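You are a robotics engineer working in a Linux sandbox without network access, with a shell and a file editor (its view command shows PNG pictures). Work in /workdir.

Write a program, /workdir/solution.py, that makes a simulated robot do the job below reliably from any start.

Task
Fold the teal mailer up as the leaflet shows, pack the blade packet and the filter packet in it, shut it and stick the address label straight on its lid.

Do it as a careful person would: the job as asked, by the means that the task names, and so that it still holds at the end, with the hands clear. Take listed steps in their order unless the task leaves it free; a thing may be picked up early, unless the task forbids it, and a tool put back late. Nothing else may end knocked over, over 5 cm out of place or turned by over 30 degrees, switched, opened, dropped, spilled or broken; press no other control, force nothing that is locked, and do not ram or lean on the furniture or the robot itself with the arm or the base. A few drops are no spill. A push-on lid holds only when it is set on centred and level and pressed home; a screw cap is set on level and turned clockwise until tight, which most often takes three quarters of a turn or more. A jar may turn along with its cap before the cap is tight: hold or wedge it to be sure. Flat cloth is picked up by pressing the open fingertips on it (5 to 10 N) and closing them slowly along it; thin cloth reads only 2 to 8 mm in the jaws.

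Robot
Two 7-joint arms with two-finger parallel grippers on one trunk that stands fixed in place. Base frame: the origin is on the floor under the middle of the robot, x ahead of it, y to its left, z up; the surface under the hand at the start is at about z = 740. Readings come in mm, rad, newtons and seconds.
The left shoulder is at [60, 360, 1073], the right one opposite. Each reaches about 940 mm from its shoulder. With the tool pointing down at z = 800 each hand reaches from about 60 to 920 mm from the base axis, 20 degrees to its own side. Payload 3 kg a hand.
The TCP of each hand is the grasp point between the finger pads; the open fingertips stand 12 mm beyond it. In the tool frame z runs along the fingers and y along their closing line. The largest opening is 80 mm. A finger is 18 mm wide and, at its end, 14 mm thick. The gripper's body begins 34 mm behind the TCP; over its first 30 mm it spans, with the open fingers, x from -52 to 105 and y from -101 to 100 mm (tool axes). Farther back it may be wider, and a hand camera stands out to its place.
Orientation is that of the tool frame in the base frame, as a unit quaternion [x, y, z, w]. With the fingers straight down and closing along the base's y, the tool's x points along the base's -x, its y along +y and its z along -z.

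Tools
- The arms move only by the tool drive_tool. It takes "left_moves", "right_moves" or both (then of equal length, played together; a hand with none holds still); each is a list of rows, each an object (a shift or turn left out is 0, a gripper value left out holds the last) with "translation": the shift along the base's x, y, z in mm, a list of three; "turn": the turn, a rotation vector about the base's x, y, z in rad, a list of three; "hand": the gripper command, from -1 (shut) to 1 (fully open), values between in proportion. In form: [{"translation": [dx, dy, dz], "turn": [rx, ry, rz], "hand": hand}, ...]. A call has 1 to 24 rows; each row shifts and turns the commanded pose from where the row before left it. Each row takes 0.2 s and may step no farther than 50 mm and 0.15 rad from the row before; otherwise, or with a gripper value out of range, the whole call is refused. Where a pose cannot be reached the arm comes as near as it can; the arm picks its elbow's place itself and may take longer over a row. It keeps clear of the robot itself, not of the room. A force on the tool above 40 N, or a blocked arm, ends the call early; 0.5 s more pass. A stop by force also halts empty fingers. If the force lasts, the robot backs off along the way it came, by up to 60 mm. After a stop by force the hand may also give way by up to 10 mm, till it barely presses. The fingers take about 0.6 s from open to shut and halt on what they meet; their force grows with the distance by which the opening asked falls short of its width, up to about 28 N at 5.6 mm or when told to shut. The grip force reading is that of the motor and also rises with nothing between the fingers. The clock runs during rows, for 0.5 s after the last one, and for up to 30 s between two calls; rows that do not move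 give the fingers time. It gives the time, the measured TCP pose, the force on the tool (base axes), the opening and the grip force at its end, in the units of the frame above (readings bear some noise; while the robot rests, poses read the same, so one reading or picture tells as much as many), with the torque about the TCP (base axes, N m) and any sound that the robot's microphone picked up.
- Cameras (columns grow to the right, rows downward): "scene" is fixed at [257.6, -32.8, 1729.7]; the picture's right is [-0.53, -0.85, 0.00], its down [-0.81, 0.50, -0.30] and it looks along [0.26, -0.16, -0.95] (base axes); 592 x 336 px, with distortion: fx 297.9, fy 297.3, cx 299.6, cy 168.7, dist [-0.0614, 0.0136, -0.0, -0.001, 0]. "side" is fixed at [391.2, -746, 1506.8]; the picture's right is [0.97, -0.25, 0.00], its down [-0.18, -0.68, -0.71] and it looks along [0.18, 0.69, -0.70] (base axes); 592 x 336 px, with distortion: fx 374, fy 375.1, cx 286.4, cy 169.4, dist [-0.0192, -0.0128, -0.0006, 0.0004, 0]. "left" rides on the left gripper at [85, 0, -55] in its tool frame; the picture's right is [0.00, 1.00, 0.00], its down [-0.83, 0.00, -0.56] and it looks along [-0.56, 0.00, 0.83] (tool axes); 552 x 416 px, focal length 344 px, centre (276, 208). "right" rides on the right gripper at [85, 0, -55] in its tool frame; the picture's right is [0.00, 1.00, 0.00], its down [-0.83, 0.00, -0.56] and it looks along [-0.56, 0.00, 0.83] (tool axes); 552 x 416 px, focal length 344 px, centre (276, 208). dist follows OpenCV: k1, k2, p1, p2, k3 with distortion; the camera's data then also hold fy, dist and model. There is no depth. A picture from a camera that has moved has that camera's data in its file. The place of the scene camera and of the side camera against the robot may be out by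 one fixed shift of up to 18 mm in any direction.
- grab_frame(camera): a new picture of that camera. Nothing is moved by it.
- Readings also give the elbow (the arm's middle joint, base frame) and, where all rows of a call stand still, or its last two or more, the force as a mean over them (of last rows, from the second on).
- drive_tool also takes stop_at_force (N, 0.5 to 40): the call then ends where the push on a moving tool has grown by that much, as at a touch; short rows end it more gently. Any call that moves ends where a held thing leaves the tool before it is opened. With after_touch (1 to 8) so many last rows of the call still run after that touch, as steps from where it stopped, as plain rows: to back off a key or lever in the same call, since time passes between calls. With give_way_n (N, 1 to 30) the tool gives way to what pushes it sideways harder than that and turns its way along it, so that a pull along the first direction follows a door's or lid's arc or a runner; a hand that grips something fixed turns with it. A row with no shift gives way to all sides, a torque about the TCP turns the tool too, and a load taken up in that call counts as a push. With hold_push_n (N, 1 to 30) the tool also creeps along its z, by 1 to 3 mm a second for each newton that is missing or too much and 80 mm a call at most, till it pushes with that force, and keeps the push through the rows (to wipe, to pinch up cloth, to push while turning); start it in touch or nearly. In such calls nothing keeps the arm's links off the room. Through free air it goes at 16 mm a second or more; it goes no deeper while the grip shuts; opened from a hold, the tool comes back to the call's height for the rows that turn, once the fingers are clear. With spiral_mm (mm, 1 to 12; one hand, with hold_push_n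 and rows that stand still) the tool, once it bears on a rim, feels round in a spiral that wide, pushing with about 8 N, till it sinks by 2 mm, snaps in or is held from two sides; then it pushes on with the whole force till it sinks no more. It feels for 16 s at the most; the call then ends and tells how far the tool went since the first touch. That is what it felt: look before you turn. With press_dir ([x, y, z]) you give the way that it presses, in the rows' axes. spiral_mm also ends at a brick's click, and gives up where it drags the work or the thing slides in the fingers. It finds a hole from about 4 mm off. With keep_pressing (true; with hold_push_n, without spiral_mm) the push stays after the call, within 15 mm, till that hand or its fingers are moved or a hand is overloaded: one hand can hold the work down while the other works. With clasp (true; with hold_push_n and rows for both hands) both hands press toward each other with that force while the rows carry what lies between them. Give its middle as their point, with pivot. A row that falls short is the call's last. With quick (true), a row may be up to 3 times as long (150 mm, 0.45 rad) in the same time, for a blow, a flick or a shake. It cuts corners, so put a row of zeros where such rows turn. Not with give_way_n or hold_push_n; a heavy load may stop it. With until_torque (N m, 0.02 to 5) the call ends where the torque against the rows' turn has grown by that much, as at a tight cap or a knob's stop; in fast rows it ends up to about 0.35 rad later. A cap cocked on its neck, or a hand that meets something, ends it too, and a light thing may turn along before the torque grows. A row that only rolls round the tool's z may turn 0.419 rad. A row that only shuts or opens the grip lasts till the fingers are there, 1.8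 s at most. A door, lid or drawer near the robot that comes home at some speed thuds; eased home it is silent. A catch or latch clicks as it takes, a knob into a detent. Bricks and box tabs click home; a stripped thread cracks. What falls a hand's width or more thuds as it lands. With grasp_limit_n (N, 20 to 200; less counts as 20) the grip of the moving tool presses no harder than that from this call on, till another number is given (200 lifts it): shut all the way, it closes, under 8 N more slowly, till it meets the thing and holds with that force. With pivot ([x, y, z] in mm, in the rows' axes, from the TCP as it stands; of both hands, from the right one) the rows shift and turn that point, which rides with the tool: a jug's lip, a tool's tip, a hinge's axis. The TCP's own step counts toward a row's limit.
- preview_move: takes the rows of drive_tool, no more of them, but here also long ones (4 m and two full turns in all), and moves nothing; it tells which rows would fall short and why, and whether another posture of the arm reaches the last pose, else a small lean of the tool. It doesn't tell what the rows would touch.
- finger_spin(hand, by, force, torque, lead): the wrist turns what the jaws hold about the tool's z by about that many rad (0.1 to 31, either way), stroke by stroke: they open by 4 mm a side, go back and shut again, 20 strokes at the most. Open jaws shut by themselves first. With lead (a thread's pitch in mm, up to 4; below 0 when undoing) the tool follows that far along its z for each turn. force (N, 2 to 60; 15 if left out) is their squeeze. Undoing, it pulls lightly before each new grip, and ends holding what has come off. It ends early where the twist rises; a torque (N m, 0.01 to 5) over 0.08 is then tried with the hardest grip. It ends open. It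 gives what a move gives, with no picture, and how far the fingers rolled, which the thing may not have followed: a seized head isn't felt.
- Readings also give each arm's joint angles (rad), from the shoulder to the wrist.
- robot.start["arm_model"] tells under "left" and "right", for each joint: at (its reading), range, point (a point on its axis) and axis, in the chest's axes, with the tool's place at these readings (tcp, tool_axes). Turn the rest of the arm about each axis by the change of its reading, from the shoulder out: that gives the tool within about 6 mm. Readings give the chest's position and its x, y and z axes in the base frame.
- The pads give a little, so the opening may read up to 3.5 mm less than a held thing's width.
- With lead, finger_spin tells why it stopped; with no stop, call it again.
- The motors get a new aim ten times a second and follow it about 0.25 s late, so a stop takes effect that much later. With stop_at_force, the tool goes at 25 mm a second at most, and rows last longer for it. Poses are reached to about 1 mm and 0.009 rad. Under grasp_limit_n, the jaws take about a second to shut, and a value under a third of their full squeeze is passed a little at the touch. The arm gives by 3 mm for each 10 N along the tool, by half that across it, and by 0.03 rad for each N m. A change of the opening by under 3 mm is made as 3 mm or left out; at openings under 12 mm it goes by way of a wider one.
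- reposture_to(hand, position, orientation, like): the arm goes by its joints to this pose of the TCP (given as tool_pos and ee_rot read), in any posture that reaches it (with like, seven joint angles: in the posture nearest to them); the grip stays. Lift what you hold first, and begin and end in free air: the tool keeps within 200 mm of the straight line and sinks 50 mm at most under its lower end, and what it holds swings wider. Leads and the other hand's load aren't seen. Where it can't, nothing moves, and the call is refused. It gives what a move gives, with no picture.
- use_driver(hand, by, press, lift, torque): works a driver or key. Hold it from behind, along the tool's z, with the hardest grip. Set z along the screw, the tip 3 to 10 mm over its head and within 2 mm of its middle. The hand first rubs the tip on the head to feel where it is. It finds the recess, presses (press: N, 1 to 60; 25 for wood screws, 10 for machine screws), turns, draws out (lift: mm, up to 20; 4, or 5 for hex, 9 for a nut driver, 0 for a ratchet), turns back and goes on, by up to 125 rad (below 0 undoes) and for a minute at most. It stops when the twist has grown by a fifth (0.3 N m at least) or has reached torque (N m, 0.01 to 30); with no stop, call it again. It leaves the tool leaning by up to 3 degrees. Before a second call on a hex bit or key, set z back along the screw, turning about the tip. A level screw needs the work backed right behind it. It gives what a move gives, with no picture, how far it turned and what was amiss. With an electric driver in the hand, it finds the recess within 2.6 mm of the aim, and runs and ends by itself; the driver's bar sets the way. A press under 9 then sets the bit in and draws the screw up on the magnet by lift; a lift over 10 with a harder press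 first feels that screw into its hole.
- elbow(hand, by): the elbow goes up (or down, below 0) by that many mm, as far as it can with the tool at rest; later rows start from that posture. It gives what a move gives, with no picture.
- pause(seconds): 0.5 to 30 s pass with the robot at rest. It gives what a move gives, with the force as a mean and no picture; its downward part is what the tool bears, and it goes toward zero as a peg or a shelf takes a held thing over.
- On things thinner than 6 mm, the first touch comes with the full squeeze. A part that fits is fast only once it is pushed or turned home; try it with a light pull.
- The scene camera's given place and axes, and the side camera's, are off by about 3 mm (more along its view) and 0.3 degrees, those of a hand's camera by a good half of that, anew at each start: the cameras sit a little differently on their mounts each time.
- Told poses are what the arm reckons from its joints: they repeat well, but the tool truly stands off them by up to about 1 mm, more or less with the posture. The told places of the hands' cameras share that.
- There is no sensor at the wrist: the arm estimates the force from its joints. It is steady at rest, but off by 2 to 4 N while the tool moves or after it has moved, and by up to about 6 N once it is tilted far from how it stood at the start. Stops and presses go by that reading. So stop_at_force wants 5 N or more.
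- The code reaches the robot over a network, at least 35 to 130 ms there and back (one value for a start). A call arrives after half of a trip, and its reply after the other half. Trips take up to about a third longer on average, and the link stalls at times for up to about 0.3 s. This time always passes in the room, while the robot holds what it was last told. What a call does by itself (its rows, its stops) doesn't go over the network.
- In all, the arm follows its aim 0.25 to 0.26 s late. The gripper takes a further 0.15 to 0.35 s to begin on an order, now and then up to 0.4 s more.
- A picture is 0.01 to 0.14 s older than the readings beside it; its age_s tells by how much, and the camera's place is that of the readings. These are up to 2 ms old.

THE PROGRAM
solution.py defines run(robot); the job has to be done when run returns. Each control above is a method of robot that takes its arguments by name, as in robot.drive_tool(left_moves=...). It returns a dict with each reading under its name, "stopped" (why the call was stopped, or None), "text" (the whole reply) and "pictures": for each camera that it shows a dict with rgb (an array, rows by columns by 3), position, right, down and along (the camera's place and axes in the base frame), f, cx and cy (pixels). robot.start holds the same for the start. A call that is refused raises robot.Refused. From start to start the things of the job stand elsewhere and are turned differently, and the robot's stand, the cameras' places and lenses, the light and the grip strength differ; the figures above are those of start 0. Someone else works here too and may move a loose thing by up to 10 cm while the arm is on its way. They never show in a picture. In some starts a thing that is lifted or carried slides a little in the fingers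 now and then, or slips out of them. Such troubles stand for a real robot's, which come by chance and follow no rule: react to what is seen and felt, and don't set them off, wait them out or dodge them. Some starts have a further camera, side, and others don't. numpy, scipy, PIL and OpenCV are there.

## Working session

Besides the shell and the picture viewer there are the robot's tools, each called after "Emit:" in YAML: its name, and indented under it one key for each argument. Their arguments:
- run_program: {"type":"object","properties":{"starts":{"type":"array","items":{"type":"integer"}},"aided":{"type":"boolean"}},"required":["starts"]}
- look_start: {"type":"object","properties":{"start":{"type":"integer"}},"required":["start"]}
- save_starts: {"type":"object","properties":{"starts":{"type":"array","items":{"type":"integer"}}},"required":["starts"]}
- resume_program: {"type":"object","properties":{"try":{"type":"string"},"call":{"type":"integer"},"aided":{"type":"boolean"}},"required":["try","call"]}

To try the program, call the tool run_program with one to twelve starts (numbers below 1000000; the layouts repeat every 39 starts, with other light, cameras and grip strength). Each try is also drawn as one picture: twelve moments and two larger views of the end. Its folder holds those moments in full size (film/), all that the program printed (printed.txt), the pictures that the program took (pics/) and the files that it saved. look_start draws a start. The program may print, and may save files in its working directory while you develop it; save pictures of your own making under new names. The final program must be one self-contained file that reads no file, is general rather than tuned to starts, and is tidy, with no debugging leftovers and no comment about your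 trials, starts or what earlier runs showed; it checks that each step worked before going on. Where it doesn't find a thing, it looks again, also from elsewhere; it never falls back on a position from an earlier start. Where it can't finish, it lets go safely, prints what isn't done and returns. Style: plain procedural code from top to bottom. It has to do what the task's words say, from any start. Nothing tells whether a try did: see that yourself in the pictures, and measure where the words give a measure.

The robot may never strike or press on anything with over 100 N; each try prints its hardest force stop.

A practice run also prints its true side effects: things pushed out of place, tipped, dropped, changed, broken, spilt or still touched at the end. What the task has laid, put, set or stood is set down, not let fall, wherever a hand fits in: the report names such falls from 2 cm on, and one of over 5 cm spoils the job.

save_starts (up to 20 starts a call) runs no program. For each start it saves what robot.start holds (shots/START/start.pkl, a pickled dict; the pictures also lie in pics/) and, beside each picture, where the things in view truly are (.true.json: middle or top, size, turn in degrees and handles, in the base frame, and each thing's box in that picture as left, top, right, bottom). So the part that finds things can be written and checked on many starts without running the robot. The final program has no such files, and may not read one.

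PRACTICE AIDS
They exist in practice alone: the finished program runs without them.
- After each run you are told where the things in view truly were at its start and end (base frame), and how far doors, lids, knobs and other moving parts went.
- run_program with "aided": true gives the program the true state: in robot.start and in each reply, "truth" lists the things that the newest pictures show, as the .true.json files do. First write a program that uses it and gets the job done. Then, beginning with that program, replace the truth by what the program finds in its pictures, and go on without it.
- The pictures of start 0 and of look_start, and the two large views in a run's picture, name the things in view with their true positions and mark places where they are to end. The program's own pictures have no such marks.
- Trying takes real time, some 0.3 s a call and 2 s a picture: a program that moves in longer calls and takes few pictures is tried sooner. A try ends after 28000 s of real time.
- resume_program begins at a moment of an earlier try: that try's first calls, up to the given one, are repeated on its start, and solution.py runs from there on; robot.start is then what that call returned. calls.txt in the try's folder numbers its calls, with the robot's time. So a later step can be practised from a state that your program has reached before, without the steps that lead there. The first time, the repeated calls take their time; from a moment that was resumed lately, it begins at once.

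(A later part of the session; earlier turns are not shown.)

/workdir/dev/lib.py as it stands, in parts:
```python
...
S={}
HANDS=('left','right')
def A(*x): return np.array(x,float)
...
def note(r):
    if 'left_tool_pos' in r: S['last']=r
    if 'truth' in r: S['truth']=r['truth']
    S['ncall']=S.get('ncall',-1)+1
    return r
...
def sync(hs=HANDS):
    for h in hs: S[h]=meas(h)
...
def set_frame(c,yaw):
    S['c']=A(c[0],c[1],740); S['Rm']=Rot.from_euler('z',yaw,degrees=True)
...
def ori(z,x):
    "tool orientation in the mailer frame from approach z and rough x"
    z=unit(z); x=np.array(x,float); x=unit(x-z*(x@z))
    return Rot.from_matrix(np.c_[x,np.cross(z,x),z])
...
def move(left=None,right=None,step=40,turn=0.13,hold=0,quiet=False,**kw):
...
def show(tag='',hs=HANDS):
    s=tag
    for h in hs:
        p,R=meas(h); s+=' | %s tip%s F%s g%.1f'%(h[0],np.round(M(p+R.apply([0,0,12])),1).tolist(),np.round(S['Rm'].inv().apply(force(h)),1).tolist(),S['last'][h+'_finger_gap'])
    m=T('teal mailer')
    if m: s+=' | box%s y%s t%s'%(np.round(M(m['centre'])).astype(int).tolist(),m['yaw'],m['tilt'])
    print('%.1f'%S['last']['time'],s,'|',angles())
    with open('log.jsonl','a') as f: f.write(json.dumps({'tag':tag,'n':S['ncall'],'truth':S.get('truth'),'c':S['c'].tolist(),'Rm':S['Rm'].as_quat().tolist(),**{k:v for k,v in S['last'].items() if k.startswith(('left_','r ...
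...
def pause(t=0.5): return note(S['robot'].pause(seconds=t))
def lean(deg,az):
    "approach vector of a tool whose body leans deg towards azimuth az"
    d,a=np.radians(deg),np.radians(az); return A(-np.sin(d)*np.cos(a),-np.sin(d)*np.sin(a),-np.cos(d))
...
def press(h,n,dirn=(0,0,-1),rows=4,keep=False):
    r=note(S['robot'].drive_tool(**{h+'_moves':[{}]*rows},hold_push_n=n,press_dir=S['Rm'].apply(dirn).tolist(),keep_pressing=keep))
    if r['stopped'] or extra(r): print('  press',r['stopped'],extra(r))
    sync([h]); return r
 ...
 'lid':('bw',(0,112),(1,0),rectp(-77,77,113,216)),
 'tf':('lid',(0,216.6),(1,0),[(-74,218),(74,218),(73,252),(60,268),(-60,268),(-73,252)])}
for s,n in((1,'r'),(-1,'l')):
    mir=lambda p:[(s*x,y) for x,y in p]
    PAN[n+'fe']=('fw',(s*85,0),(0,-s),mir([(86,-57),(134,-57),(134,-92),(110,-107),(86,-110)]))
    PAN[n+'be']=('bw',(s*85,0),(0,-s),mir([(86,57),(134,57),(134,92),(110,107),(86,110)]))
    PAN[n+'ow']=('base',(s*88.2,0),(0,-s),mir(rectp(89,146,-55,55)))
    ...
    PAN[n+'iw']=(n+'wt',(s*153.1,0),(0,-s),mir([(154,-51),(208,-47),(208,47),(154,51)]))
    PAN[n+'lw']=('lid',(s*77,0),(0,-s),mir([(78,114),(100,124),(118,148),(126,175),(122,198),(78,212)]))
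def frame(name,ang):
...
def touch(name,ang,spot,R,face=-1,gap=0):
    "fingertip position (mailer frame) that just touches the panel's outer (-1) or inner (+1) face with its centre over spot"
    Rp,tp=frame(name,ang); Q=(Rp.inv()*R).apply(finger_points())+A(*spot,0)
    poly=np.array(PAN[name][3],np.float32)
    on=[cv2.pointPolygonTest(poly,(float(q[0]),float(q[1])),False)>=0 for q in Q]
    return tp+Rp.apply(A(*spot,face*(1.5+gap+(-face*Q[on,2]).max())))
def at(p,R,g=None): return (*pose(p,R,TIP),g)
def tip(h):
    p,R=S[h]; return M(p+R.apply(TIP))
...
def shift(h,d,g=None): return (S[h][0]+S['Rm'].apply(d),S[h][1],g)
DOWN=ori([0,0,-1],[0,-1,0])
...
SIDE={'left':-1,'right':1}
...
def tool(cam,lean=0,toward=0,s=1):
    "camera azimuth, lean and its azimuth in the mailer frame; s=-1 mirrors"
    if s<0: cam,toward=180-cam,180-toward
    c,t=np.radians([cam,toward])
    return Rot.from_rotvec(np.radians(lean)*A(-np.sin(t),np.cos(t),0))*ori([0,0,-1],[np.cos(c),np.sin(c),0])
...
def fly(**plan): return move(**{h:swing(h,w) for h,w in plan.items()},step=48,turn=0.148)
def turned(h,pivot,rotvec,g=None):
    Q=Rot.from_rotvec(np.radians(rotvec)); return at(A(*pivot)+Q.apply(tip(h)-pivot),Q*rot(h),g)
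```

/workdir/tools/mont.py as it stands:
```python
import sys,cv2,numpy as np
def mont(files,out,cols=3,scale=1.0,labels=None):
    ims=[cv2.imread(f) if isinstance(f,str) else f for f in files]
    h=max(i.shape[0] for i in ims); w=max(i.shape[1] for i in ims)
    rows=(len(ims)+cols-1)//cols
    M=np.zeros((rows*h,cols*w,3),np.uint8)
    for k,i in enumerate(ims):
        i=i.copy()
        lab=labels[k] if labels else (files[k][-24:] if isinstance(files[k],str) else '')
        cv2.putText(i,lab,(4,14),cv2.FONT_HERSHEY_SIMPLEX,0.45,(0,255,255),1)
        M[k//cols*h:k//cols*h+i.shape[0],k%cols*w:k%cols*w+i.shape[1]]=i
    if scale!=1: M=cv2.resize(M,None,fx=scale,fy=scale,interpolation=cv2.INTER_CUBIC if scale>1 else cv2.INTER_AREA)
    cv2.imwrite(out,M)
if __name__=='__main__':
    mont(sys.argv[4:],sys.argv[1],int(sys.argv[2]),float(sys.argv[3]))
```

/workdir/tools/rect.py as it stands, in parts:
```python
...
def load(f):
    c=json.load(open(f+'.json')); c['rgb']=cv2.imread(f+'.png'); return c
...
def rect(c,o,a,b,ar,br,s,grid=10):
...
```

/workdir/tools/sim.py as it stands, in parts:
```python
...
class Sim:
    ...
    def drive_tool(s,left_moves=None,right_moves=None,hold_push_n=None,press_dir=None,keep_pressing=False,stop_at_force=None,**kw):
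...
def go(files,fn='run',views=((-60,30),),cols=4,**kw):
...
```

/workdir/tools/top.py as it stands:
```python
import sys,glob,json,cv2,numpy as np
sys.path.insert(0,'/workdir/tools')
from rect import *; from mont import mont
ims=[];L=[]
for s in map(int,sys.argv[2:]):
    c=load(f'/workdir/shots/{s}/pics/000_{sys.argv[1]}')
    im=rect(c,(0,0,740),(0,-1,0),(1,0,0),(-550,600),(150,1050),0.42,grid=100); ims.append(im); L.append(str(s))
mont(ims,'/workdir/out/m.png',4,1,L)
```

```bash
cd /workdir; python3 - <<'E'
import re
for f in('dev/lib.py','tools/geom.py'):
    s=open(f).read()
    s=s.replace('[(86,-57),(134,-57),(134,-92),(110,-107),(86,-110)]','[(86,-57),(133,-57),(133,-95),(110,-108),(86,-110)]')
    s=s.replace('[(86,57),(134,57),(134,92),(110,107),(86,110)]','[(86,57),(133,57),(133,95),(110,108),(86,110)]')
    s=s.replace('[(78,114),(100,124),(118,148),(126,175),(122,198),(78,212)]','[(78,114),(90,118),(100,124),(112,138),(125,161),(125,195),(78,210)]')
    s=s.replace('[(-74,218),(74,218),(73,252),(60,268),(-60,268),(-73,252)]','[(-72,218),(72,218),(72,252),(58,267),(-58,267),(-72,252)]')
    open(f,'w').write(s)
E
cat > tools/mk <<'E'
#!/bin/bash
cd /workdir; cat dev/lib.py dev/ops.py $1 > solution.py; python3 -m py_compile solution.py
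E
cat > dev/ops.py <<'E'
def slide(n=5,**plan):
    move(**plan,step=5,turn=0.05,hold_push_n=n,press_dir=[0,0,-1],quiet=True); sync(plan)
def to_edge(c,yaw):
    R={h:ori([0,0,-1],[-SIDE[h],0,0]) for h in HANDS}
    corner={h:A(SIDE[h]*143.5,69,0) for h in HANDS}
    off={h:A(SIDE[h]*6,6,0) for h in HANDS}
    fly(**{h:at(corner[h]+off[h]+A(0,0,120),R[h],0) for h in HANDS})
    move(**{h:at(corner[h]+off[h]+A(0,0,2.5),R[h],0) for h in HANDS},step=20)
    r=note(S['robot'].drive_tool(left_moves=[{}]*5,right_moves=[{}]*5,hold_push_n=5,press_dir=[0,0,-1])); sync(); show('.down')
    def here(h): return at(A(*corner[h][:2],tip(h)[2]),R[h])
    slide(**{h:here(h) for h in HANDS}); show('.in')
    c0,y0=S['c'][:2].copy(),S['Rm'].as_euler('zyx',degrees=True)[0]; way={h:[] for h in HANDS}
    for k in np.linspace(0,1,5)[1:]:
        set_frame(c0+k*(A(*c)-c0),y0+k*(yaw-y0))
        for h in HANDS: way[h].append(here(h))
    slide(**way); show('pushed')
    move(**{h:[shift(h,off[h]*0.4+A(0,0,5)),shift(h,A(0,0,100))] for h in HANDS})
def front_wall():
    Rh=ori(lean(42,90),[0,-1,0]); Rf=ori(lean(44,-90),[0,1,0]); u=-32
    fly(right=at(A(12,28,60),Rh,80),left=at(A(u,-135,70),Rf,0))
    move(right=at(A(12,28,11.5),Rh),left=at(A(u,-135,-18),Rf),step=15)
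    move(left=at(A(u,-103,-20),Rf),step=10)
    press('right',20,rows=8,keep=True); show('held')
    def sweep(a,b):
        move(left=[at(touch('fw',{'fw':t},(u,-100),Rf),Rf) for t in np.linspace(a,b,int(abs(a-b)/8)+2)],step=10,hold=2,quiet=True); show('fw %d'%b)
    sweep(0,60); sweep(60,137); pause(20); sweep(137,70); 
    move(left=[shift('left',[0,-25,10]),shift('left',[-40,-40,120])],right=[shift('right',[0,0,30]),shift('right',[0,0,120])]); show('up')
def hold_flap(h):
    s=SIDE[h]; R=tool(0,15,0,s)
    fly(**{h:at(A(s*180,0,110),R,70)}); move(**{h:at(A(s*180,0,9),R)},step=25); press(h,22,rows=5,keep=True)
def front_ear(h):
    s=SIDE[h]; n=h[0]+'fe'; R=tool(-90,10,0,s); st={'fw':86}
    P=[touch(n,{**st,n:a},(s*122,-87),R,gap=(6 if a==0 else 0)) for a in(0,15,30,45,60,75,90,105,120,135)]
    fly(**{h:at(P[0]+A(0,0,80),R,0)}); move(**{h:at(P[0],R)},step=25); show('.ear0',[h])
    move(**{h:[at(p,R) for p in P[1:]]},step=12,hold=2); show('ear',[h])
    move(**{h:[at(p,R) for p in P[-2:3:-1]]+[at(P[4]+A(s*4,0,70),R)]},step=20); show('.ear up',[h])
def pinch_front(h,u):
    s=SIDE[h]; R=tool(0,0,0,s)
    fly(**{h:at(A(s*u,-60,120),R,40)}); move(**{h:[at(A(s*u,-60,36),R)]},step=20)
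    move(**{h:at(A(s*u,-60,36),R,0)},hold=4); move(**{h:at(A(s*u,-56.5,36),tool(0,4,-90,s),0)},step=2); show('.pinched',[h])
def back_wall():
    Rh=tool(180,52,0,-1)
    fly(left=at(A(-200,100,160),tool(180,30,0,-1),0))
    pinch_front('right',45)
    flat=(*S['right'],None)
    move(right=turned('right',(208,0,0),(0,14,0)),left=at(A(-165,175,70),Rh),step=20); show('tilt')
    move(left=[at(A(-155,175,28),Rh),at(A(-106,175,28),Rh)],step=12)
    move(right=flat,step=8); show('down')
    move(right=shift('right',[0,0,0],40),hold=3); move(right=shift('right',[0,0,70]))
    fly(right=at(A(20,-24,100),DOWN,70)); move(right=at(A(20,-24,14),DOWN),step=20); move(right=at(A(20,-24,5),DOWN),step=3); press('right',24,rows=6,keep=True); show('held')
    def sweep(a,b): 
        move(left=[at(touch('llw',{'bw':t},(-106,175),Rh),Rh) for t in np.linspace(a,b,int(abs(a-b)/7)+2)],step=20,hold=2); show('bw %d'%b)
    sweep(25,60); sweep(60,98); sweep(98,45)
    move(right=shift('right',[0,0,110]),step=25); hold_flap('right')
    sweep(45,100); sweep(100,142); pause(20); sweep(142,72)
E
cat > /tmp/t.py <<'E'
import sys; sys.path.insert(0,'/workdir/tools')
from sim import *
def f(G,rb):
    G['init'](rb); G['refit'](); G['back_wall']()
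go(['dev/lib.py','dev/ops.py'],fn=f,c=(554,-56),yaw=-91,rest={'fw':80},views=((-120,25),))
E
python3 /tmp/t.py
```

```text
10.6 .pinched | r tip[45.0, -56.6, 36.1] F[-0.0, -0.6, 0.5] g2.7 | box[0, 0, 2] y-91.0 t0 | fw=86
        Rf+/fw:32 Rf-/fw:28 
12.5 tilt | l tip[-165.0, 175.0, 70.0] F[-0.0, -0.0, 0.0] g0.0 | r tip[58.5, -56.5, 74.4] F[-0.2, -0.1, -0.0] g2.7 | box[6, 0, 46] y-91.0 t14 | fw=81
        Rf+/fw:28 Rf-/fw:28 
16.5 down | l tip[-106.3, 174.9, 27.9] F[-1.9, -0.3, -0.6] g0.0 | r tip[45.4, -56.4, 36.2] F[2.5, 0.4, 1.2] g2.8 | box[2, 0, 13] y-92.5 t12 | fw=98
        Lf+mid/llw:2 Lf-mid/llw:0 Rf+/fw:28 Rf-/fw:29 
26.2 held | l tip[-106.1, 174.8, 27.4] F[-0.6, -1.1, -3.0] g0.0 | r tip[20.1, -23.4, 3.6] F[0.5, 2.7, 23.9] g70.0 | box[6, 18, 3] y-95.5 t2 | bw=11 fw=77 llw=9 lid=4
        Lf+mid/llw:1 Lf+/llw:1 Lf-/llw:2 Rbody/fw:0 Rf+/base:10 Rf+/fw:11 Rf-/base:13 Rf-/fw:11 
28.5 bw 60 | l tip[-106.0, 145.0, 88.7] F[-0.0, -0.0, -0.0] g0.0 | r tip[20.1, -23.3, 2.9] F[0.7, 3.6, 24.0] g70.0 | box[6, 18, 2] y-95.8 t0 | bw=11 fw=75 llw=12
        Lf+/llw:5 Lf-/llw:3 Rbody/fw:1 Rf+/base:14 Rf+/fw:6 Rf-/base:17 
30.8 bw 98 | l tip[-106.0, 54.3, 123.7] F[0.0, 0.0, -0.0] g0.0 | r tip[20.1, -23.5, 2.9] F[0.6, 2.8, 24.0] g70.0 | box[6, 18, 2] y-95.7 t0 | bw=12 fw=75 llw=12
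        Rbody/fw:0 Rf+/base:11 Rf+/fw:5 Rf-/base:12 
33.5 bw 45 | l tip[-106.0, 166.0, 60.7] F[-0.0, -0.0, 0.0] g0.0 | r tip[20.1, -23.6, 2.9] F[0.5, 2.1, 24.0] g70.0 | box[6, 18, 2] y-95.6 t0 | bw=12 fw=75 llw=12
        Rbody/fw:0 Rf+/base:11 Rf+/fw:3 Rf-/base:12 
  SHORT right [-0.1 -0.5 -5.1] 0.009 []
  SHORT right [-0.1 -0.5 -5.1] 0.009 []
44.4 bw 100 | l tip[-106.0, 49.4, 123.6] F[0.0, 0.0, -0.0] g0.0 | r tip[180.2, -0.5, 4.9] F[0.7, -0.0, 22.0] g70.0 | box[6, 14, 2] y-94.9 t0 | bw=12 fw=80 llw=12
        Rbody/fw:0 Rf+/base:9 Rf+/fw:3 Rf+/riw:11 Rf-/base:9 Rf-/riw:12 
46.9 bw 142 | l tip[-106.0, -31.7, 88.4] F[0.0, 0.0, 0.0] g0.0 | r tip[180.2, -0.5, 4.9] F[0.7, -0.0, 22.0] g70.0 | box[7, 14, 2] y-94.9 t0 | bw=12 fw=80 llw=12
        Rf+/riw:11 Rf-/riw:12 
50.7 bw 72 | l tip[-106.0, 121.8, 106.7] F[-0.0, -0.0, 0.0] g0.0 | r tip[180.2, -0.5, 4.9] F[0.7, -0.0, 22.0] g70.0 | box[7, 14, 2] y-94.9 t0 | bw=12 fw=80 llw=12
        Rf+/riw:11 Rf-/riw:12 
calls 25 time 51 cpu 9
```

```bash
cd /workdir; python3 - <<'E'
s=open('dev/ops.py').read()
i=s.index('def back_wall')
s=s[:i]+'''def back_wall():
    Rh=tool(180,46,0,-1)
    fly(left=at(A(-200,100,160),tool(180,30,0,-1),0))
    pinch_front('right',45)
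    flat=(*S['right'],None)
    move(right=turned('right',(208,0,0),(0,8,0)),left=at(A(-160,178,50),Rh),step=20); show('tilt')
    move(left=[at(A(-145,178,11),Rh),at(A(-108,178,11),Rh)],step=12)
    move(right=flat,step=5); show('down')
    move(right=shift('right',[0,-5,0],24),hold=3); move(right=shift('right',[0,0,70]))
    fly(right=at(A(20,-24,100),DOWN,70)); move(right=at(A(20,-24,16),DOWN),step=20); move(right=at(A(20,-24,5),DOWN),step=3); press('right',24,rows=6,keep=True); show('held')
    def sweep(a,b): 
        move(left=[at(touch('llw',{'bw':t},(-108,178),Rh),Rh) for t in np.linspace(a,b,int(abs(a-b)/7)+2)],step=20,hold=2); show('bw %d'%b)
    sweep(20,60); sweep(60,104); sweep(104,50)
    move(right=shift('right',[0,0,110]),step=25); hold_flap('right')
    sweep(50,100); sweep(100,146); pause(20); sweep(146,72)
'''
open('dev/ops.py','w').write(s)
E
python3 /tmp/t.py
```

```text
10.6 .pinched | r tip[45.0, -56.6, 36.1] F[-0.0, -0.6, 0.5] g2.7 | box[0, 0, 2] y-91.0 t0 | fw=86
        Rf+/fw:32 Rf-/fw:28 
12.7 tilt | l tip[-160.0, 178.0, 50.0] F[-0.0, -0.0, 0.0] g0.0 | r tip[51.6, -56.5, 58.3] F[-0.2, 0.0, -0.1] g2.7 | box[2, 0, 26] y-91.0 t8 | fw=83
        Rf+/fw:28 Rf-/fw:28 
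16.3 down | l tip[-108.4, 178.0, 10.9] F[-2.0, -0.2, -0.5] g0.0 | r tip[45.4, -56.4, 36.2] F[2.6, 0.2, 0.9] g2.8 | box[2, 1, 9] y-92.4 t8 | fw=94
        Lf+mid/llw:2 Lf-mid/llw:2 Lf-/llw:1 Rf+/fw:28 Rf-/fw:29 
26.3 held | l tip[-108.2, 178.0, 10.7] F[-0.8, 0.0, -1.5] g0.0 | r tip[20.1, -23.8, 2.9] F[0.3, 1.1, 24.0] g70.0 | box[7, 11, 2] y-95.5 t0 | bw=6 fw=80 llw=6 lid=3
        Lf+mid/llw:1 Lf-/llw:2 Rf+/base:12 Rf+/fw:11 Rf-/base:12 Rf-/fw:12 
28.6 bw 60 | l tip[-108.0, 148.5, 90.1] F[0.0, 0.0, -0.0] g0.0 | r tip[20.2, -23.6, 2.9] F[1.2, 2.1, 24.0] g70.0 | box[8, 11, 2] y-96.0 t0 | fw=80
        Lf-/llw:4 Rf+/base:16 Rf-/base:12 
31.1 bw 104 | l tip[-108.0, 40.2, 125.8] F[0.0, 0.0, 0.0] g0.0 | r tip[20.1, -23.8, 2.9] F[0.8, 1.3, 24.0] g70.0 | box[8, 11, 2] y-96.0 t0 | fw=80
        Rf+/base:12 Rf-/base:12 
34.2 bw 50 | l tip[-108.0, 164.0, 71.1] F[-0.0, -0.0, 0.0] g0.0 | r tip[20.1, -23.9, 2.9] F[0.4, 0.7, 24.0] g70.0 | box[8, 11, 2] y-96.0 t0 | fw=80
        Rf+/base:12 Rf-/base:12 
  SHORT right [-0.1 -0.2 -4.4] 0.001 []
  SHORT right [-0.1 -0.2 -4.4] 0.001 []
44.9 bw 100 | l tip[-108.0, 48.6, 126.5] F[0.0, 0.0, -0.0] g0.0 | r tip[180.1, -0.2, 5.0] F[0.5, -0.0, 22.0] g70.0 | box[8, 11, 2] y-96.0 t0 | fw=80
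        Rf+/base:6 Rf+/riw:11 Rf-/base:6 Rf-/riw:11 
47.4 bw 146 | l tip[-108.0, -40.6, 83.0] F[0.0, 0.0, 0.0] g0.0 | r tip[180.1, -0.2, 5.0] F[0.5, -0.0, 22.0] g70.0 | box[8, 11, 2] y-96.0 t0 | fw=80
        Rf+/riw:11 Rf-/riw:12 
51.3 bw 72 | l tip[-108.0, 120.0, 110.4] F[-0.0, -0.0, 0.0] g0.0 | r tip[180.1, -0.2, 5.0] F[0.6, -0.0, 22.0] g70.0 | box[8, 11, 2] y-96.0 t0 | fw=80
        Rf+/riw:11 Rf-/riw:12 
calls 25 time 51 cpu 11
```

```bash
cd /workdir; python3 - <<'E'
s=open('dev/ops.py').read()
i=s.index('def back_wall')
s=s[:i]+'''def back_wall():
    Rh=tool(180,72,0,-1); Rp=tool(180,50,0,-1)
    fly(left=at(A(-200,100,160),tool(180,30,0,-1),0))
    pinch_front('right',45)
    flat=(*S['right'],None)
    move(right=turned('right',(0,-54,0),(22,0,0)),left=at(A(-160,170,60),Rh),step=20); show('tilt')
    move(left=[at(A(-145,170,40),Rh),at(A(-100,170,40),Rh)],step=12)
    move(right=turned('right',(0,-54,0),(-6,0,0)),step=5); show('down')
    move(right=shift('right',[0,0,0],40),hold=3); show('.open'); move(right=shift('right',[0,-15,70])); show('.out')
    fly(right=at(A(20,-24,100),DOWN,70)); move(right=at(A(20,-24,16),DOWN),step=20); move(right=at(A(20,-24,5),DOWN),step=3); press('right',24,rows=6,keep=True); show('held')
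    def sweep(a,b): 
        R=lambda t:tool(180,np.interp(t,[25,70],[72,45]),0,-1)
        move(left=[at(touch('llw',{'bw':t},(-104,176),R(t)),R(t)) for t in np.linspace(a,b,int(abs(a-b)/7)+2)],step=20,hold=2); show('bw %d'%b)
    sweep(28,60); sweep(60,104); sweep(104,50)
    move(right=shift('right',[0,0,110]),step=25); hold_flap('right')
    sweep(50,100); sweep(100,146); pause(20); sweep(146,72)
'''
open('dev/ops.py','w').write(s)
E
python3 /tmp/t.py
```

```text
10.6 .pinched | r tip[45.0, -56.6, 36.1] F[-0.0, -0.6, 0.5] g2.7 | box[0, 0, 2] y-91.0 t0 | fw=86
        Rf+/fw:32 Rf-/fw:28 
12.5 tilt | l tip[-160.0, 170.0, 60.0] F[-0.0, -0.0, 0.0] g0.0 | r tip[45.0, -69.7, 32.6] F[-0.0, 0.7, 0.8] g2.7 | box[0, 0, 4] y-91.0 t2 | fw=66
        Rf+/fw:28 Rf-/fw:29 
15.3 down | l tip[-100.0, 170.0, 40.0] F[-0.0, 0.0, 0.0] g0.0 | r tip[45.0, -66.3, 34.0] F[0.0, -0.0, 0.3] g2.7 | box[0, 0, 2] y-91.0 t0 | fw=70
        Rf+/fw:28 Rf-/fw:28 
16.6 .open | l tip[-100.0, 170.0, 40.0] F[-0.0, 0.0, 0.0] g0.0 | r tip[45.0, -66.3, 33.9] F[-0.0, 0.0, 0.0] g40.0 | box[0, -1, 2] y-91.2 t0 | fw=80
        Rf+/fw:10 Rf-/fw:11 
17.5 .out | l tip[-100.0, 170.0, 40.0] F[-0.0, 0.0, 0.0] g0.0 | r tip[45.0, -81.3, 103.9] F[0.0, 0.0, -0.0] g40.0 | box[0, -1, 2] y-91.2 t0 | fw=80
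25.7 held | l tip[-100.0, 170.0, 40.0] F[-0.0, 0.0, 0.0] g0.0 | r tip[20.0, -24.0, 2.9] F[0.0, -0.0, 24.0] g70.0 | box[0, -1, 2] y-91.2 t0 | fw=80
        Rf+/base:12 Rf-/base:12 
27.8 bw 60 | l tip[-104.0, 148.1, 88.0] F[-0.0, 0.0, -0.0] g0.0 | r tip[20.0, -24.0, 2.9] F[0.0, -0.0, 24.0] g70.0 | box[0, -1, 2] y-91.2 t0 | fw=80
        Rf+/base:12 Rf-/base:12 
30.5 bw 104 | l tip[-104.0, 40.6, 123.9] F[0.0, 0.0, 0.0] g0.0 | r tip[20.0, -24.0, 2.9] F[0.0, -0.0, 24.0] g70.0 | box[0, -1, 2] y-91.2 t0 | fw=80
        Rf+/base:12 Rf-/base:12 
33.4 bw 50 | l tip[-104.0, 159.8, 71.9] F[0.0, -0.0, 0.0] g0.0 | r tip[20.0, -24.0, 2.9] F[0.0, -0.0, 24.0] g70.0 | box[0, -1, 2] y-91.2 t0 | fw=80
        Rf+/base:12 Rf-/base:12 
  SHORT right [-0.   0.  -4.4] 0.0 []
  SHORT right [-0.   0.  -4.4] 0.0 []
44.1 bw 100 | l tip[-104.0, 50.0, 124.7] F[0.0, 0.0, -0.0] g0.0 | r tip[180.0, 0.0, 5.0] F[0.0, 0.0, 22.0] g70.0 | box[0, -2, 2] y-91.2 t0 | fw=80
        Rf+/base:6 Rf+/riw:11 Rf-/base:6 Rf-/riw:11 
46.6 bw 146 | l tip[-104.0, -39.0, 81.8] F[0.0, 0.0, 0.0] g0.0 | r tip[180.1, 0.0, 5.0] F[0.0, -0.0, 22.0] g70.0 | box[0, -2, 2] y-91.2 t0 | fw=80
        Rf+/riw:11 Rf-/riw:11 
50.7 bw 72 | l tip[-104.0, 123.2, 107.3] F[-0.0, -0.0, 0.0] g0.0 | r tip[180.1, 0.0, 5.0] F[0.0, -0.0, 22.0] g70.0 | box[0, -2, 2] y-91.2 t0 | fw=80
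        Rf+/riw:11 Rf-/riw:11 
calls 25 time 51 cpu 11
```

```bash
cd /workdir; python3 - <<'E'
s=open('dev/ops.py').read()
s=s.replace("turned('right',(0,-54,0),(22,0,0)),left=at(A(-160,170,60),Rh)","turned('right',(208,0,0),(0,13,0)),left=at(A(-160,170,60),Rh)")
s=s.replace("move(right=turned('right',(0,-54,0),(-6,0,0)),step=5); show('down')","move(right=flat,step=5); show('down')")
s=s.replace("shift('right',[0,0,0],40),hold=3); show('.open'); move(right=shift('right',[0,-15,70]))","shift('right',[0,-10,0],50),hold=3); show('.open'); move(right=shift('right',[0,-10,70]))")
open('dev/ops.py','w').write(s)
E
python3 /tmp/t.py
```

```text
10.6 .pinched | r tip[45.0, -56.6, 36.1] F[-0.0, -0.6, 0.5] g2.7 | box[0, 0, 2] y-91.0 t0 | fw=86
        Rf+/fw:32 Rf-/fw:28 
12.5 tilt | l tip[-160.0, 170.0, 60.0] F[-0.0, -0.0, 0.0] g0.0 | r tip[57.3, -56.5, 71.7] F[-0.2, -0.1, -0.0] g2.7 | box[5, 0, 43] y-91.0 t13 | fw=81
        Rf+/fw:28 Rf-/fw:28 
16.5 down | l tip[-100.2, 170.0, 39.9] F[-1.1, -0.2, -0.7] g0.0 | r tip[45.3, -56.4, 36.2] F[1.8, 0.4, 1.3] g2.8 | box[1, -1, 14] y-91.9 t14 | fw=100
        Lf+mid/llw:1 Lf-mid/llw:0 Lf-/llw:0 Rf+/fw:28 Rf-/fw:28 
17.8 .open | l tip[-100.0, 170.0, 40.0] F[-0.0, 0.0, -0.2] g0.0 | r tip[45.0, -66.5, 36.0] F[0.0, 0.0, 0.0] g50.0 | box[1, 10, 17] y-92.2 t14 | fw=80
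        Lf+mid/llw:2 Lf+/llw:0 Rf+/fw:10 Rf-/fw:11 
18.7 .out | l tip[-100.0, 170.0, 40.0] F[-0.0, 0.0, -0.2] g0.0 | r tip[45.0, -76.5, 106.0] F[-0.0, 0.0, -0.0] g50.0 | box[1, 10, 16] y-92.3 t15 | fw=80
        Lf+/llw:0 
26.3 held | l tip[-100.2, 169.8, 39.4] F[-1.1, -1.0, -3.4] g0.0 | r tip[20.2, -23.2, 3.0] F[0.9, 4.0, 23.9] g70.0 | box[1, 12, 2] y-92.7 t0 | bw=26 fw=80 llw=9 lid=4
        Lf+mid/llw:4 Lf+/llw:3 Rf+/base:12 Rf-/base:12 
28.4 bw 60 | l tip[-104.5, 148.2, 87.6] F[-2.7, 0.8, -2.7] g0.0 | r tip[20.4, -23.5, 2.9] F[2.2, 2.8, 24.0] g70.0 | box[2, 12, 2] y-93.3 t0 | bw=46 fw=80 llw=29 lid=4
        Lf+mid/llw:6 Lf+/llw:7 Rf+/base:16 Rf-/base:12 
31.1 bw 104 | l tip[-104.2, 41.5, 123.8] F[-1.2, 4.7, -0.5] g0.0 | r tip[20.3, -23.9, 2.9] F[1.5, -0.1, 24.0] g70.0 | box[2, 12, 2] y-93.2 t0 | bw=101 fw=80 llw=33 lid=3 tf=-5
        Lf+mid/llw:4 Lf+/llw:7 Rf+/base:15 Rf-/base:13 Rwrist/tf:2 
34.0 bw 50 | l tip[-104.0, 159.8, 71.9] F[0.0, -0.0, 0.0] g0.0 | r tip[20.2, -24.0, 2.9] F[1.0, -0.1, 24.0] g70.0 | box[2, 12, 1] y-93.2 t0 | bw=54 fw=80 llw=14
        Lf+mid/llw:6 Lf+/llw:4 Rf+/base:13 Rf-/base:12 Rwrist/tf:2 
  SHORT right [-0.2 -0.7 -4.5] 0.006 []
  SHORT right [-0.2 -0.7 -4.5] 0.006 []
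44.7 bw 100 | l tip[-104.1, 50.3, 124.7] F[-0.7, 1.7, 0.0] g0.0 | r tip[179.9, -0.8, 4.9] F[-0.2, -0.4, 21.9] g70.0 | box[2, 9, 13] y-92.3 t5 | bw=96 fw=80 llw=24 lid=4
        Lf+mid/llw:1 Lf+/llw:3 Rf+/base:3 Rf+/riw:13 Rf-/base:3 Rf-/riw:13 
47.2 bw 146 | l tip[-104.4, -38.6, 81.9] F[-2.4, 1.9, 0.5] g0.0 | r tip[179.9, -1.0, 4.9] F[0.0, -1.4, 22.0] g70.0 | box[1, -1, 8] y-89.6 t3 | bw=127 fw=80 llw=52 lid=4
        Lf+/llw:5 Rf+/riw:13 Rf-/riw:14 
51.3 bw 72 | l tip[-104.0, 123.2, 107.3] F[-0.0, -0.0, 0.0] g0.0 | r tip[180.0, -0.7, 4.9] F[0.4, -0.0, 22.0] g70.0 | box[1, -2, 2] y-89.0 t0 | bw=74 fw=80 llw=30
        Lf+/llw:3 Rf+/riw:13 Rf-/riw:13 
calls 25 time 51 cpu 9
```

```bash
cd /workdir
python3 tools/top.py scene 0 2 6 11 23 30 35 31 1 3 4 5
```

```text
(no output)
```

View /workdir/out/m.png

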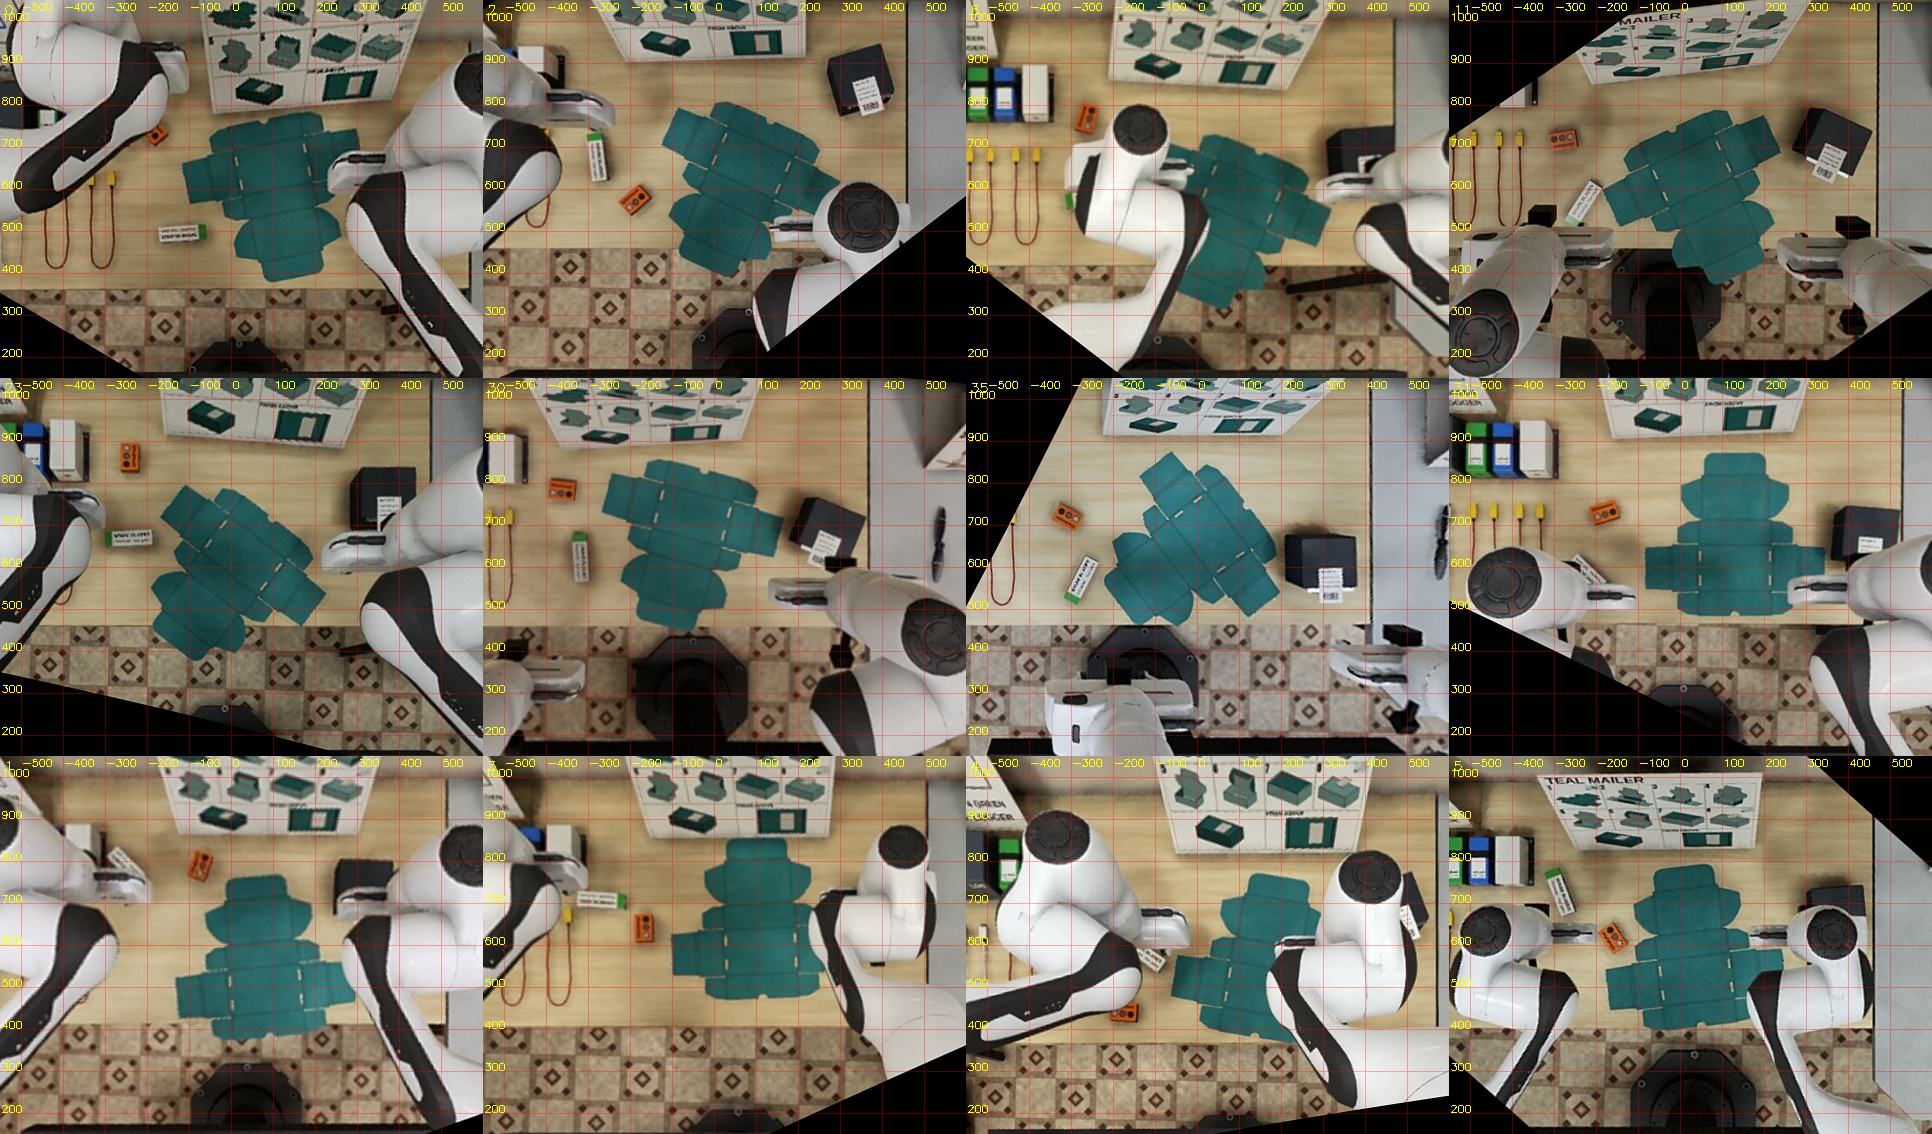

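```bash
cd /workdir; python3 - <<'E'
import json,glob,numpy as np
for s in range(39):
    th={}
    for f in glob.glob(f'shots/{s}/pics/*.true.json'):
        for t in json.load(open(f))['things']: th[t['name']]=t
    m=th['teal mailer']; g=lambda n:(tuple(int(x) for x in th[n]['centre'][:2]),int(th[n]['yaw'])) if n in th else None
    print(s,g('teal mailer'),'B',g('blade packet'),'F',g('filter packet'),'feed',g('label feeder'),'side' if glob.glob(f'shots/{s}/pics/*side*') else '')
E
python3 - <<'E'
import sys; sys.path.insert(0,'/workdir/tools')
from rect import *; from mont import mont
ims=[];L=[]
for s in [7,8,9,10,12,13,14,15,16,17,18,19,20,21,22,24,25,26,27,28,29,32,33,34,36,37,38]:
    c=load(f'/workdir/shots/{s}/pics/000_scene')
    ims.append(rect(c,(0,0,740),(0,-1,0),(1,0,0),(-500,550),(50,950),0.25,grid=100)); L.append(str(s))
mont(ims,'/workdir/out/m.png',7,1,L)
E
```

```text
0 ((653, -98), 101) B ((492, 114), 94) F ((736, 183), -141) feed None side
1 ((495, -83), -85) B ((776, 234), 45) F ((784, 69), -18) feed ((719, -303), -92) side
2 ((664, -96), 66) B ((675, 259), -173) F ((576, 174), -49) feed None side
3 ((592, -119), -88) B ((707, 252), 86) F ((643, 153), 1) feed ((663, -388), -62) side
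4 ((488, -152), -99) B ((570, 125), -125) F ((435, 170), -94) feed None side
5 ((531, -42), -83) B ((735, 276), -159) F ((627, 152), 34) feed ((684, -365), -85) side
6 ((581, -101), 68) B ((570, 258), -81) F ((756, 263), -16) feed ((656, -362), -86) side
7 ((492, -180), -78) B ((698, 198), 137) F ((653, 85), -33) feed ((630, -429), -64) side
8 ((485, -171), -96) B ((533, 150), -168) F ((662, 106), 40) feed ((591, -450), -92) side
9 ((422, -48), -100) B ((518, 233), -61) F ((640, 225), 93) feed ((624, -336), -100) side
10 ((449, -67), -93) B ((567, 184), -153) F ((721, 118), -110) feed ((686, -349), -69) side
11 ((649, -23), 115) B ((574, 231), -33) F ((721, 278), 99) feed ((723, -332), -114) side
12 ((606, -31), -87) B ((647, 283), -179) F ((703, 160), 64) feed ((764, -348), -81) side
13 ((591, -22), -69) B ((840, 194), 27) F ((635, 200), -27) feed None side
14 ((528, -49), -119) B ((746, 119), 57) F ((526, 199), 109) feed ((601, -406), -95) side
15 ((627, 99), -114) B ((544, 296), 119) F ((817, 286), 141) feed None side
16 ((513, -56), -61) B ((462, 234), 164) F ((585, 253), -19) feed None side
17 ((600, -6), -71) B ((593, 240), -169) F ((721, 314), -168) feed None side
18 ((614, -49), -81) B ((684, 180), 119) F ((548, 260), -124) feed ((738, -327), -94) side
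19 ((587, 2), -52) B ((676, 278), 6) F ((555, 288), -15) feed None side
20 ((539, 8), -118) B ((593, 264), -23) F ((730, 193), -96) feed ((728, -414), -108) side
21 ((502, -49), -92) B ((590, 250), -26) F ((743, 135), -97) feed ((646, -381), -93) side
22 ((595, -57), -65) B ((566, 318), 147) F ((781, 197), -73) feed ((765, -295), -62) side
23 ((630, -22), 52) B ((664, 245), -87) F ((853, 243), 180) feed None side
24 ((512, -50), -80) B ((577, 313), -33) F ((793, 122), -174) feed ((685, -354), -117) side
25 ((552, -112), -86) B ((730, 208), -145) F ((662, 96), -153) feed None side
26 ((433, -33), -86) B ((571, 187), 8) F ((383, 232), -21) feed ((615, -330), -83) side
27 ((530, -113), -117) B ((719, 226), -46) F ((510, 112), 173) feed None side
28 ((602, -67), -54) B ((546, 208), 49) F ((796, 308), -163) feed ((600, -349), -114) side
29 ((429, -145), -70) B ((509, 182), -150) F ((738, 166), -116) feed ((500, -444), -66) side
30 ((728, 52), 75) B ((629, 313), -176) F ((785, 358), -96) feed ((693, -245), -112) side
31 ((595, -122), -90) B ((574, 214), 47) F ((721, 181), -72) feed ((659, -407), -94) side
32 ((542, -45), -93) B ((558, 264), 160) F ((704, 207), 163) feed ((763, -260), -65) side
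33 ((568, 103), -92) B ((696, 380), 156) F ((721, 280), -122) feed ((677, -229), -54) side
34 ((578, -26), -59) B ((596, 186), 145) F ((529, 282), 147) feed ((698, -376), -112) side
35 ((678, -31), 37) B ((574, 271), -27) F ((719, 303), 62) feed ((619, -267), -89) side
36 ((439, -127), -111) B ((549, 205), 154) F ((663, 175), -29) feed ((593, -400), -101) side
37 ((612, -98), -57) B ((532, 211), -75) F ((803, 149), -179) feed None side
38 ((521, -141), -77) B ((708, 123), -109) F ((555, 105), 113) feed None side
```

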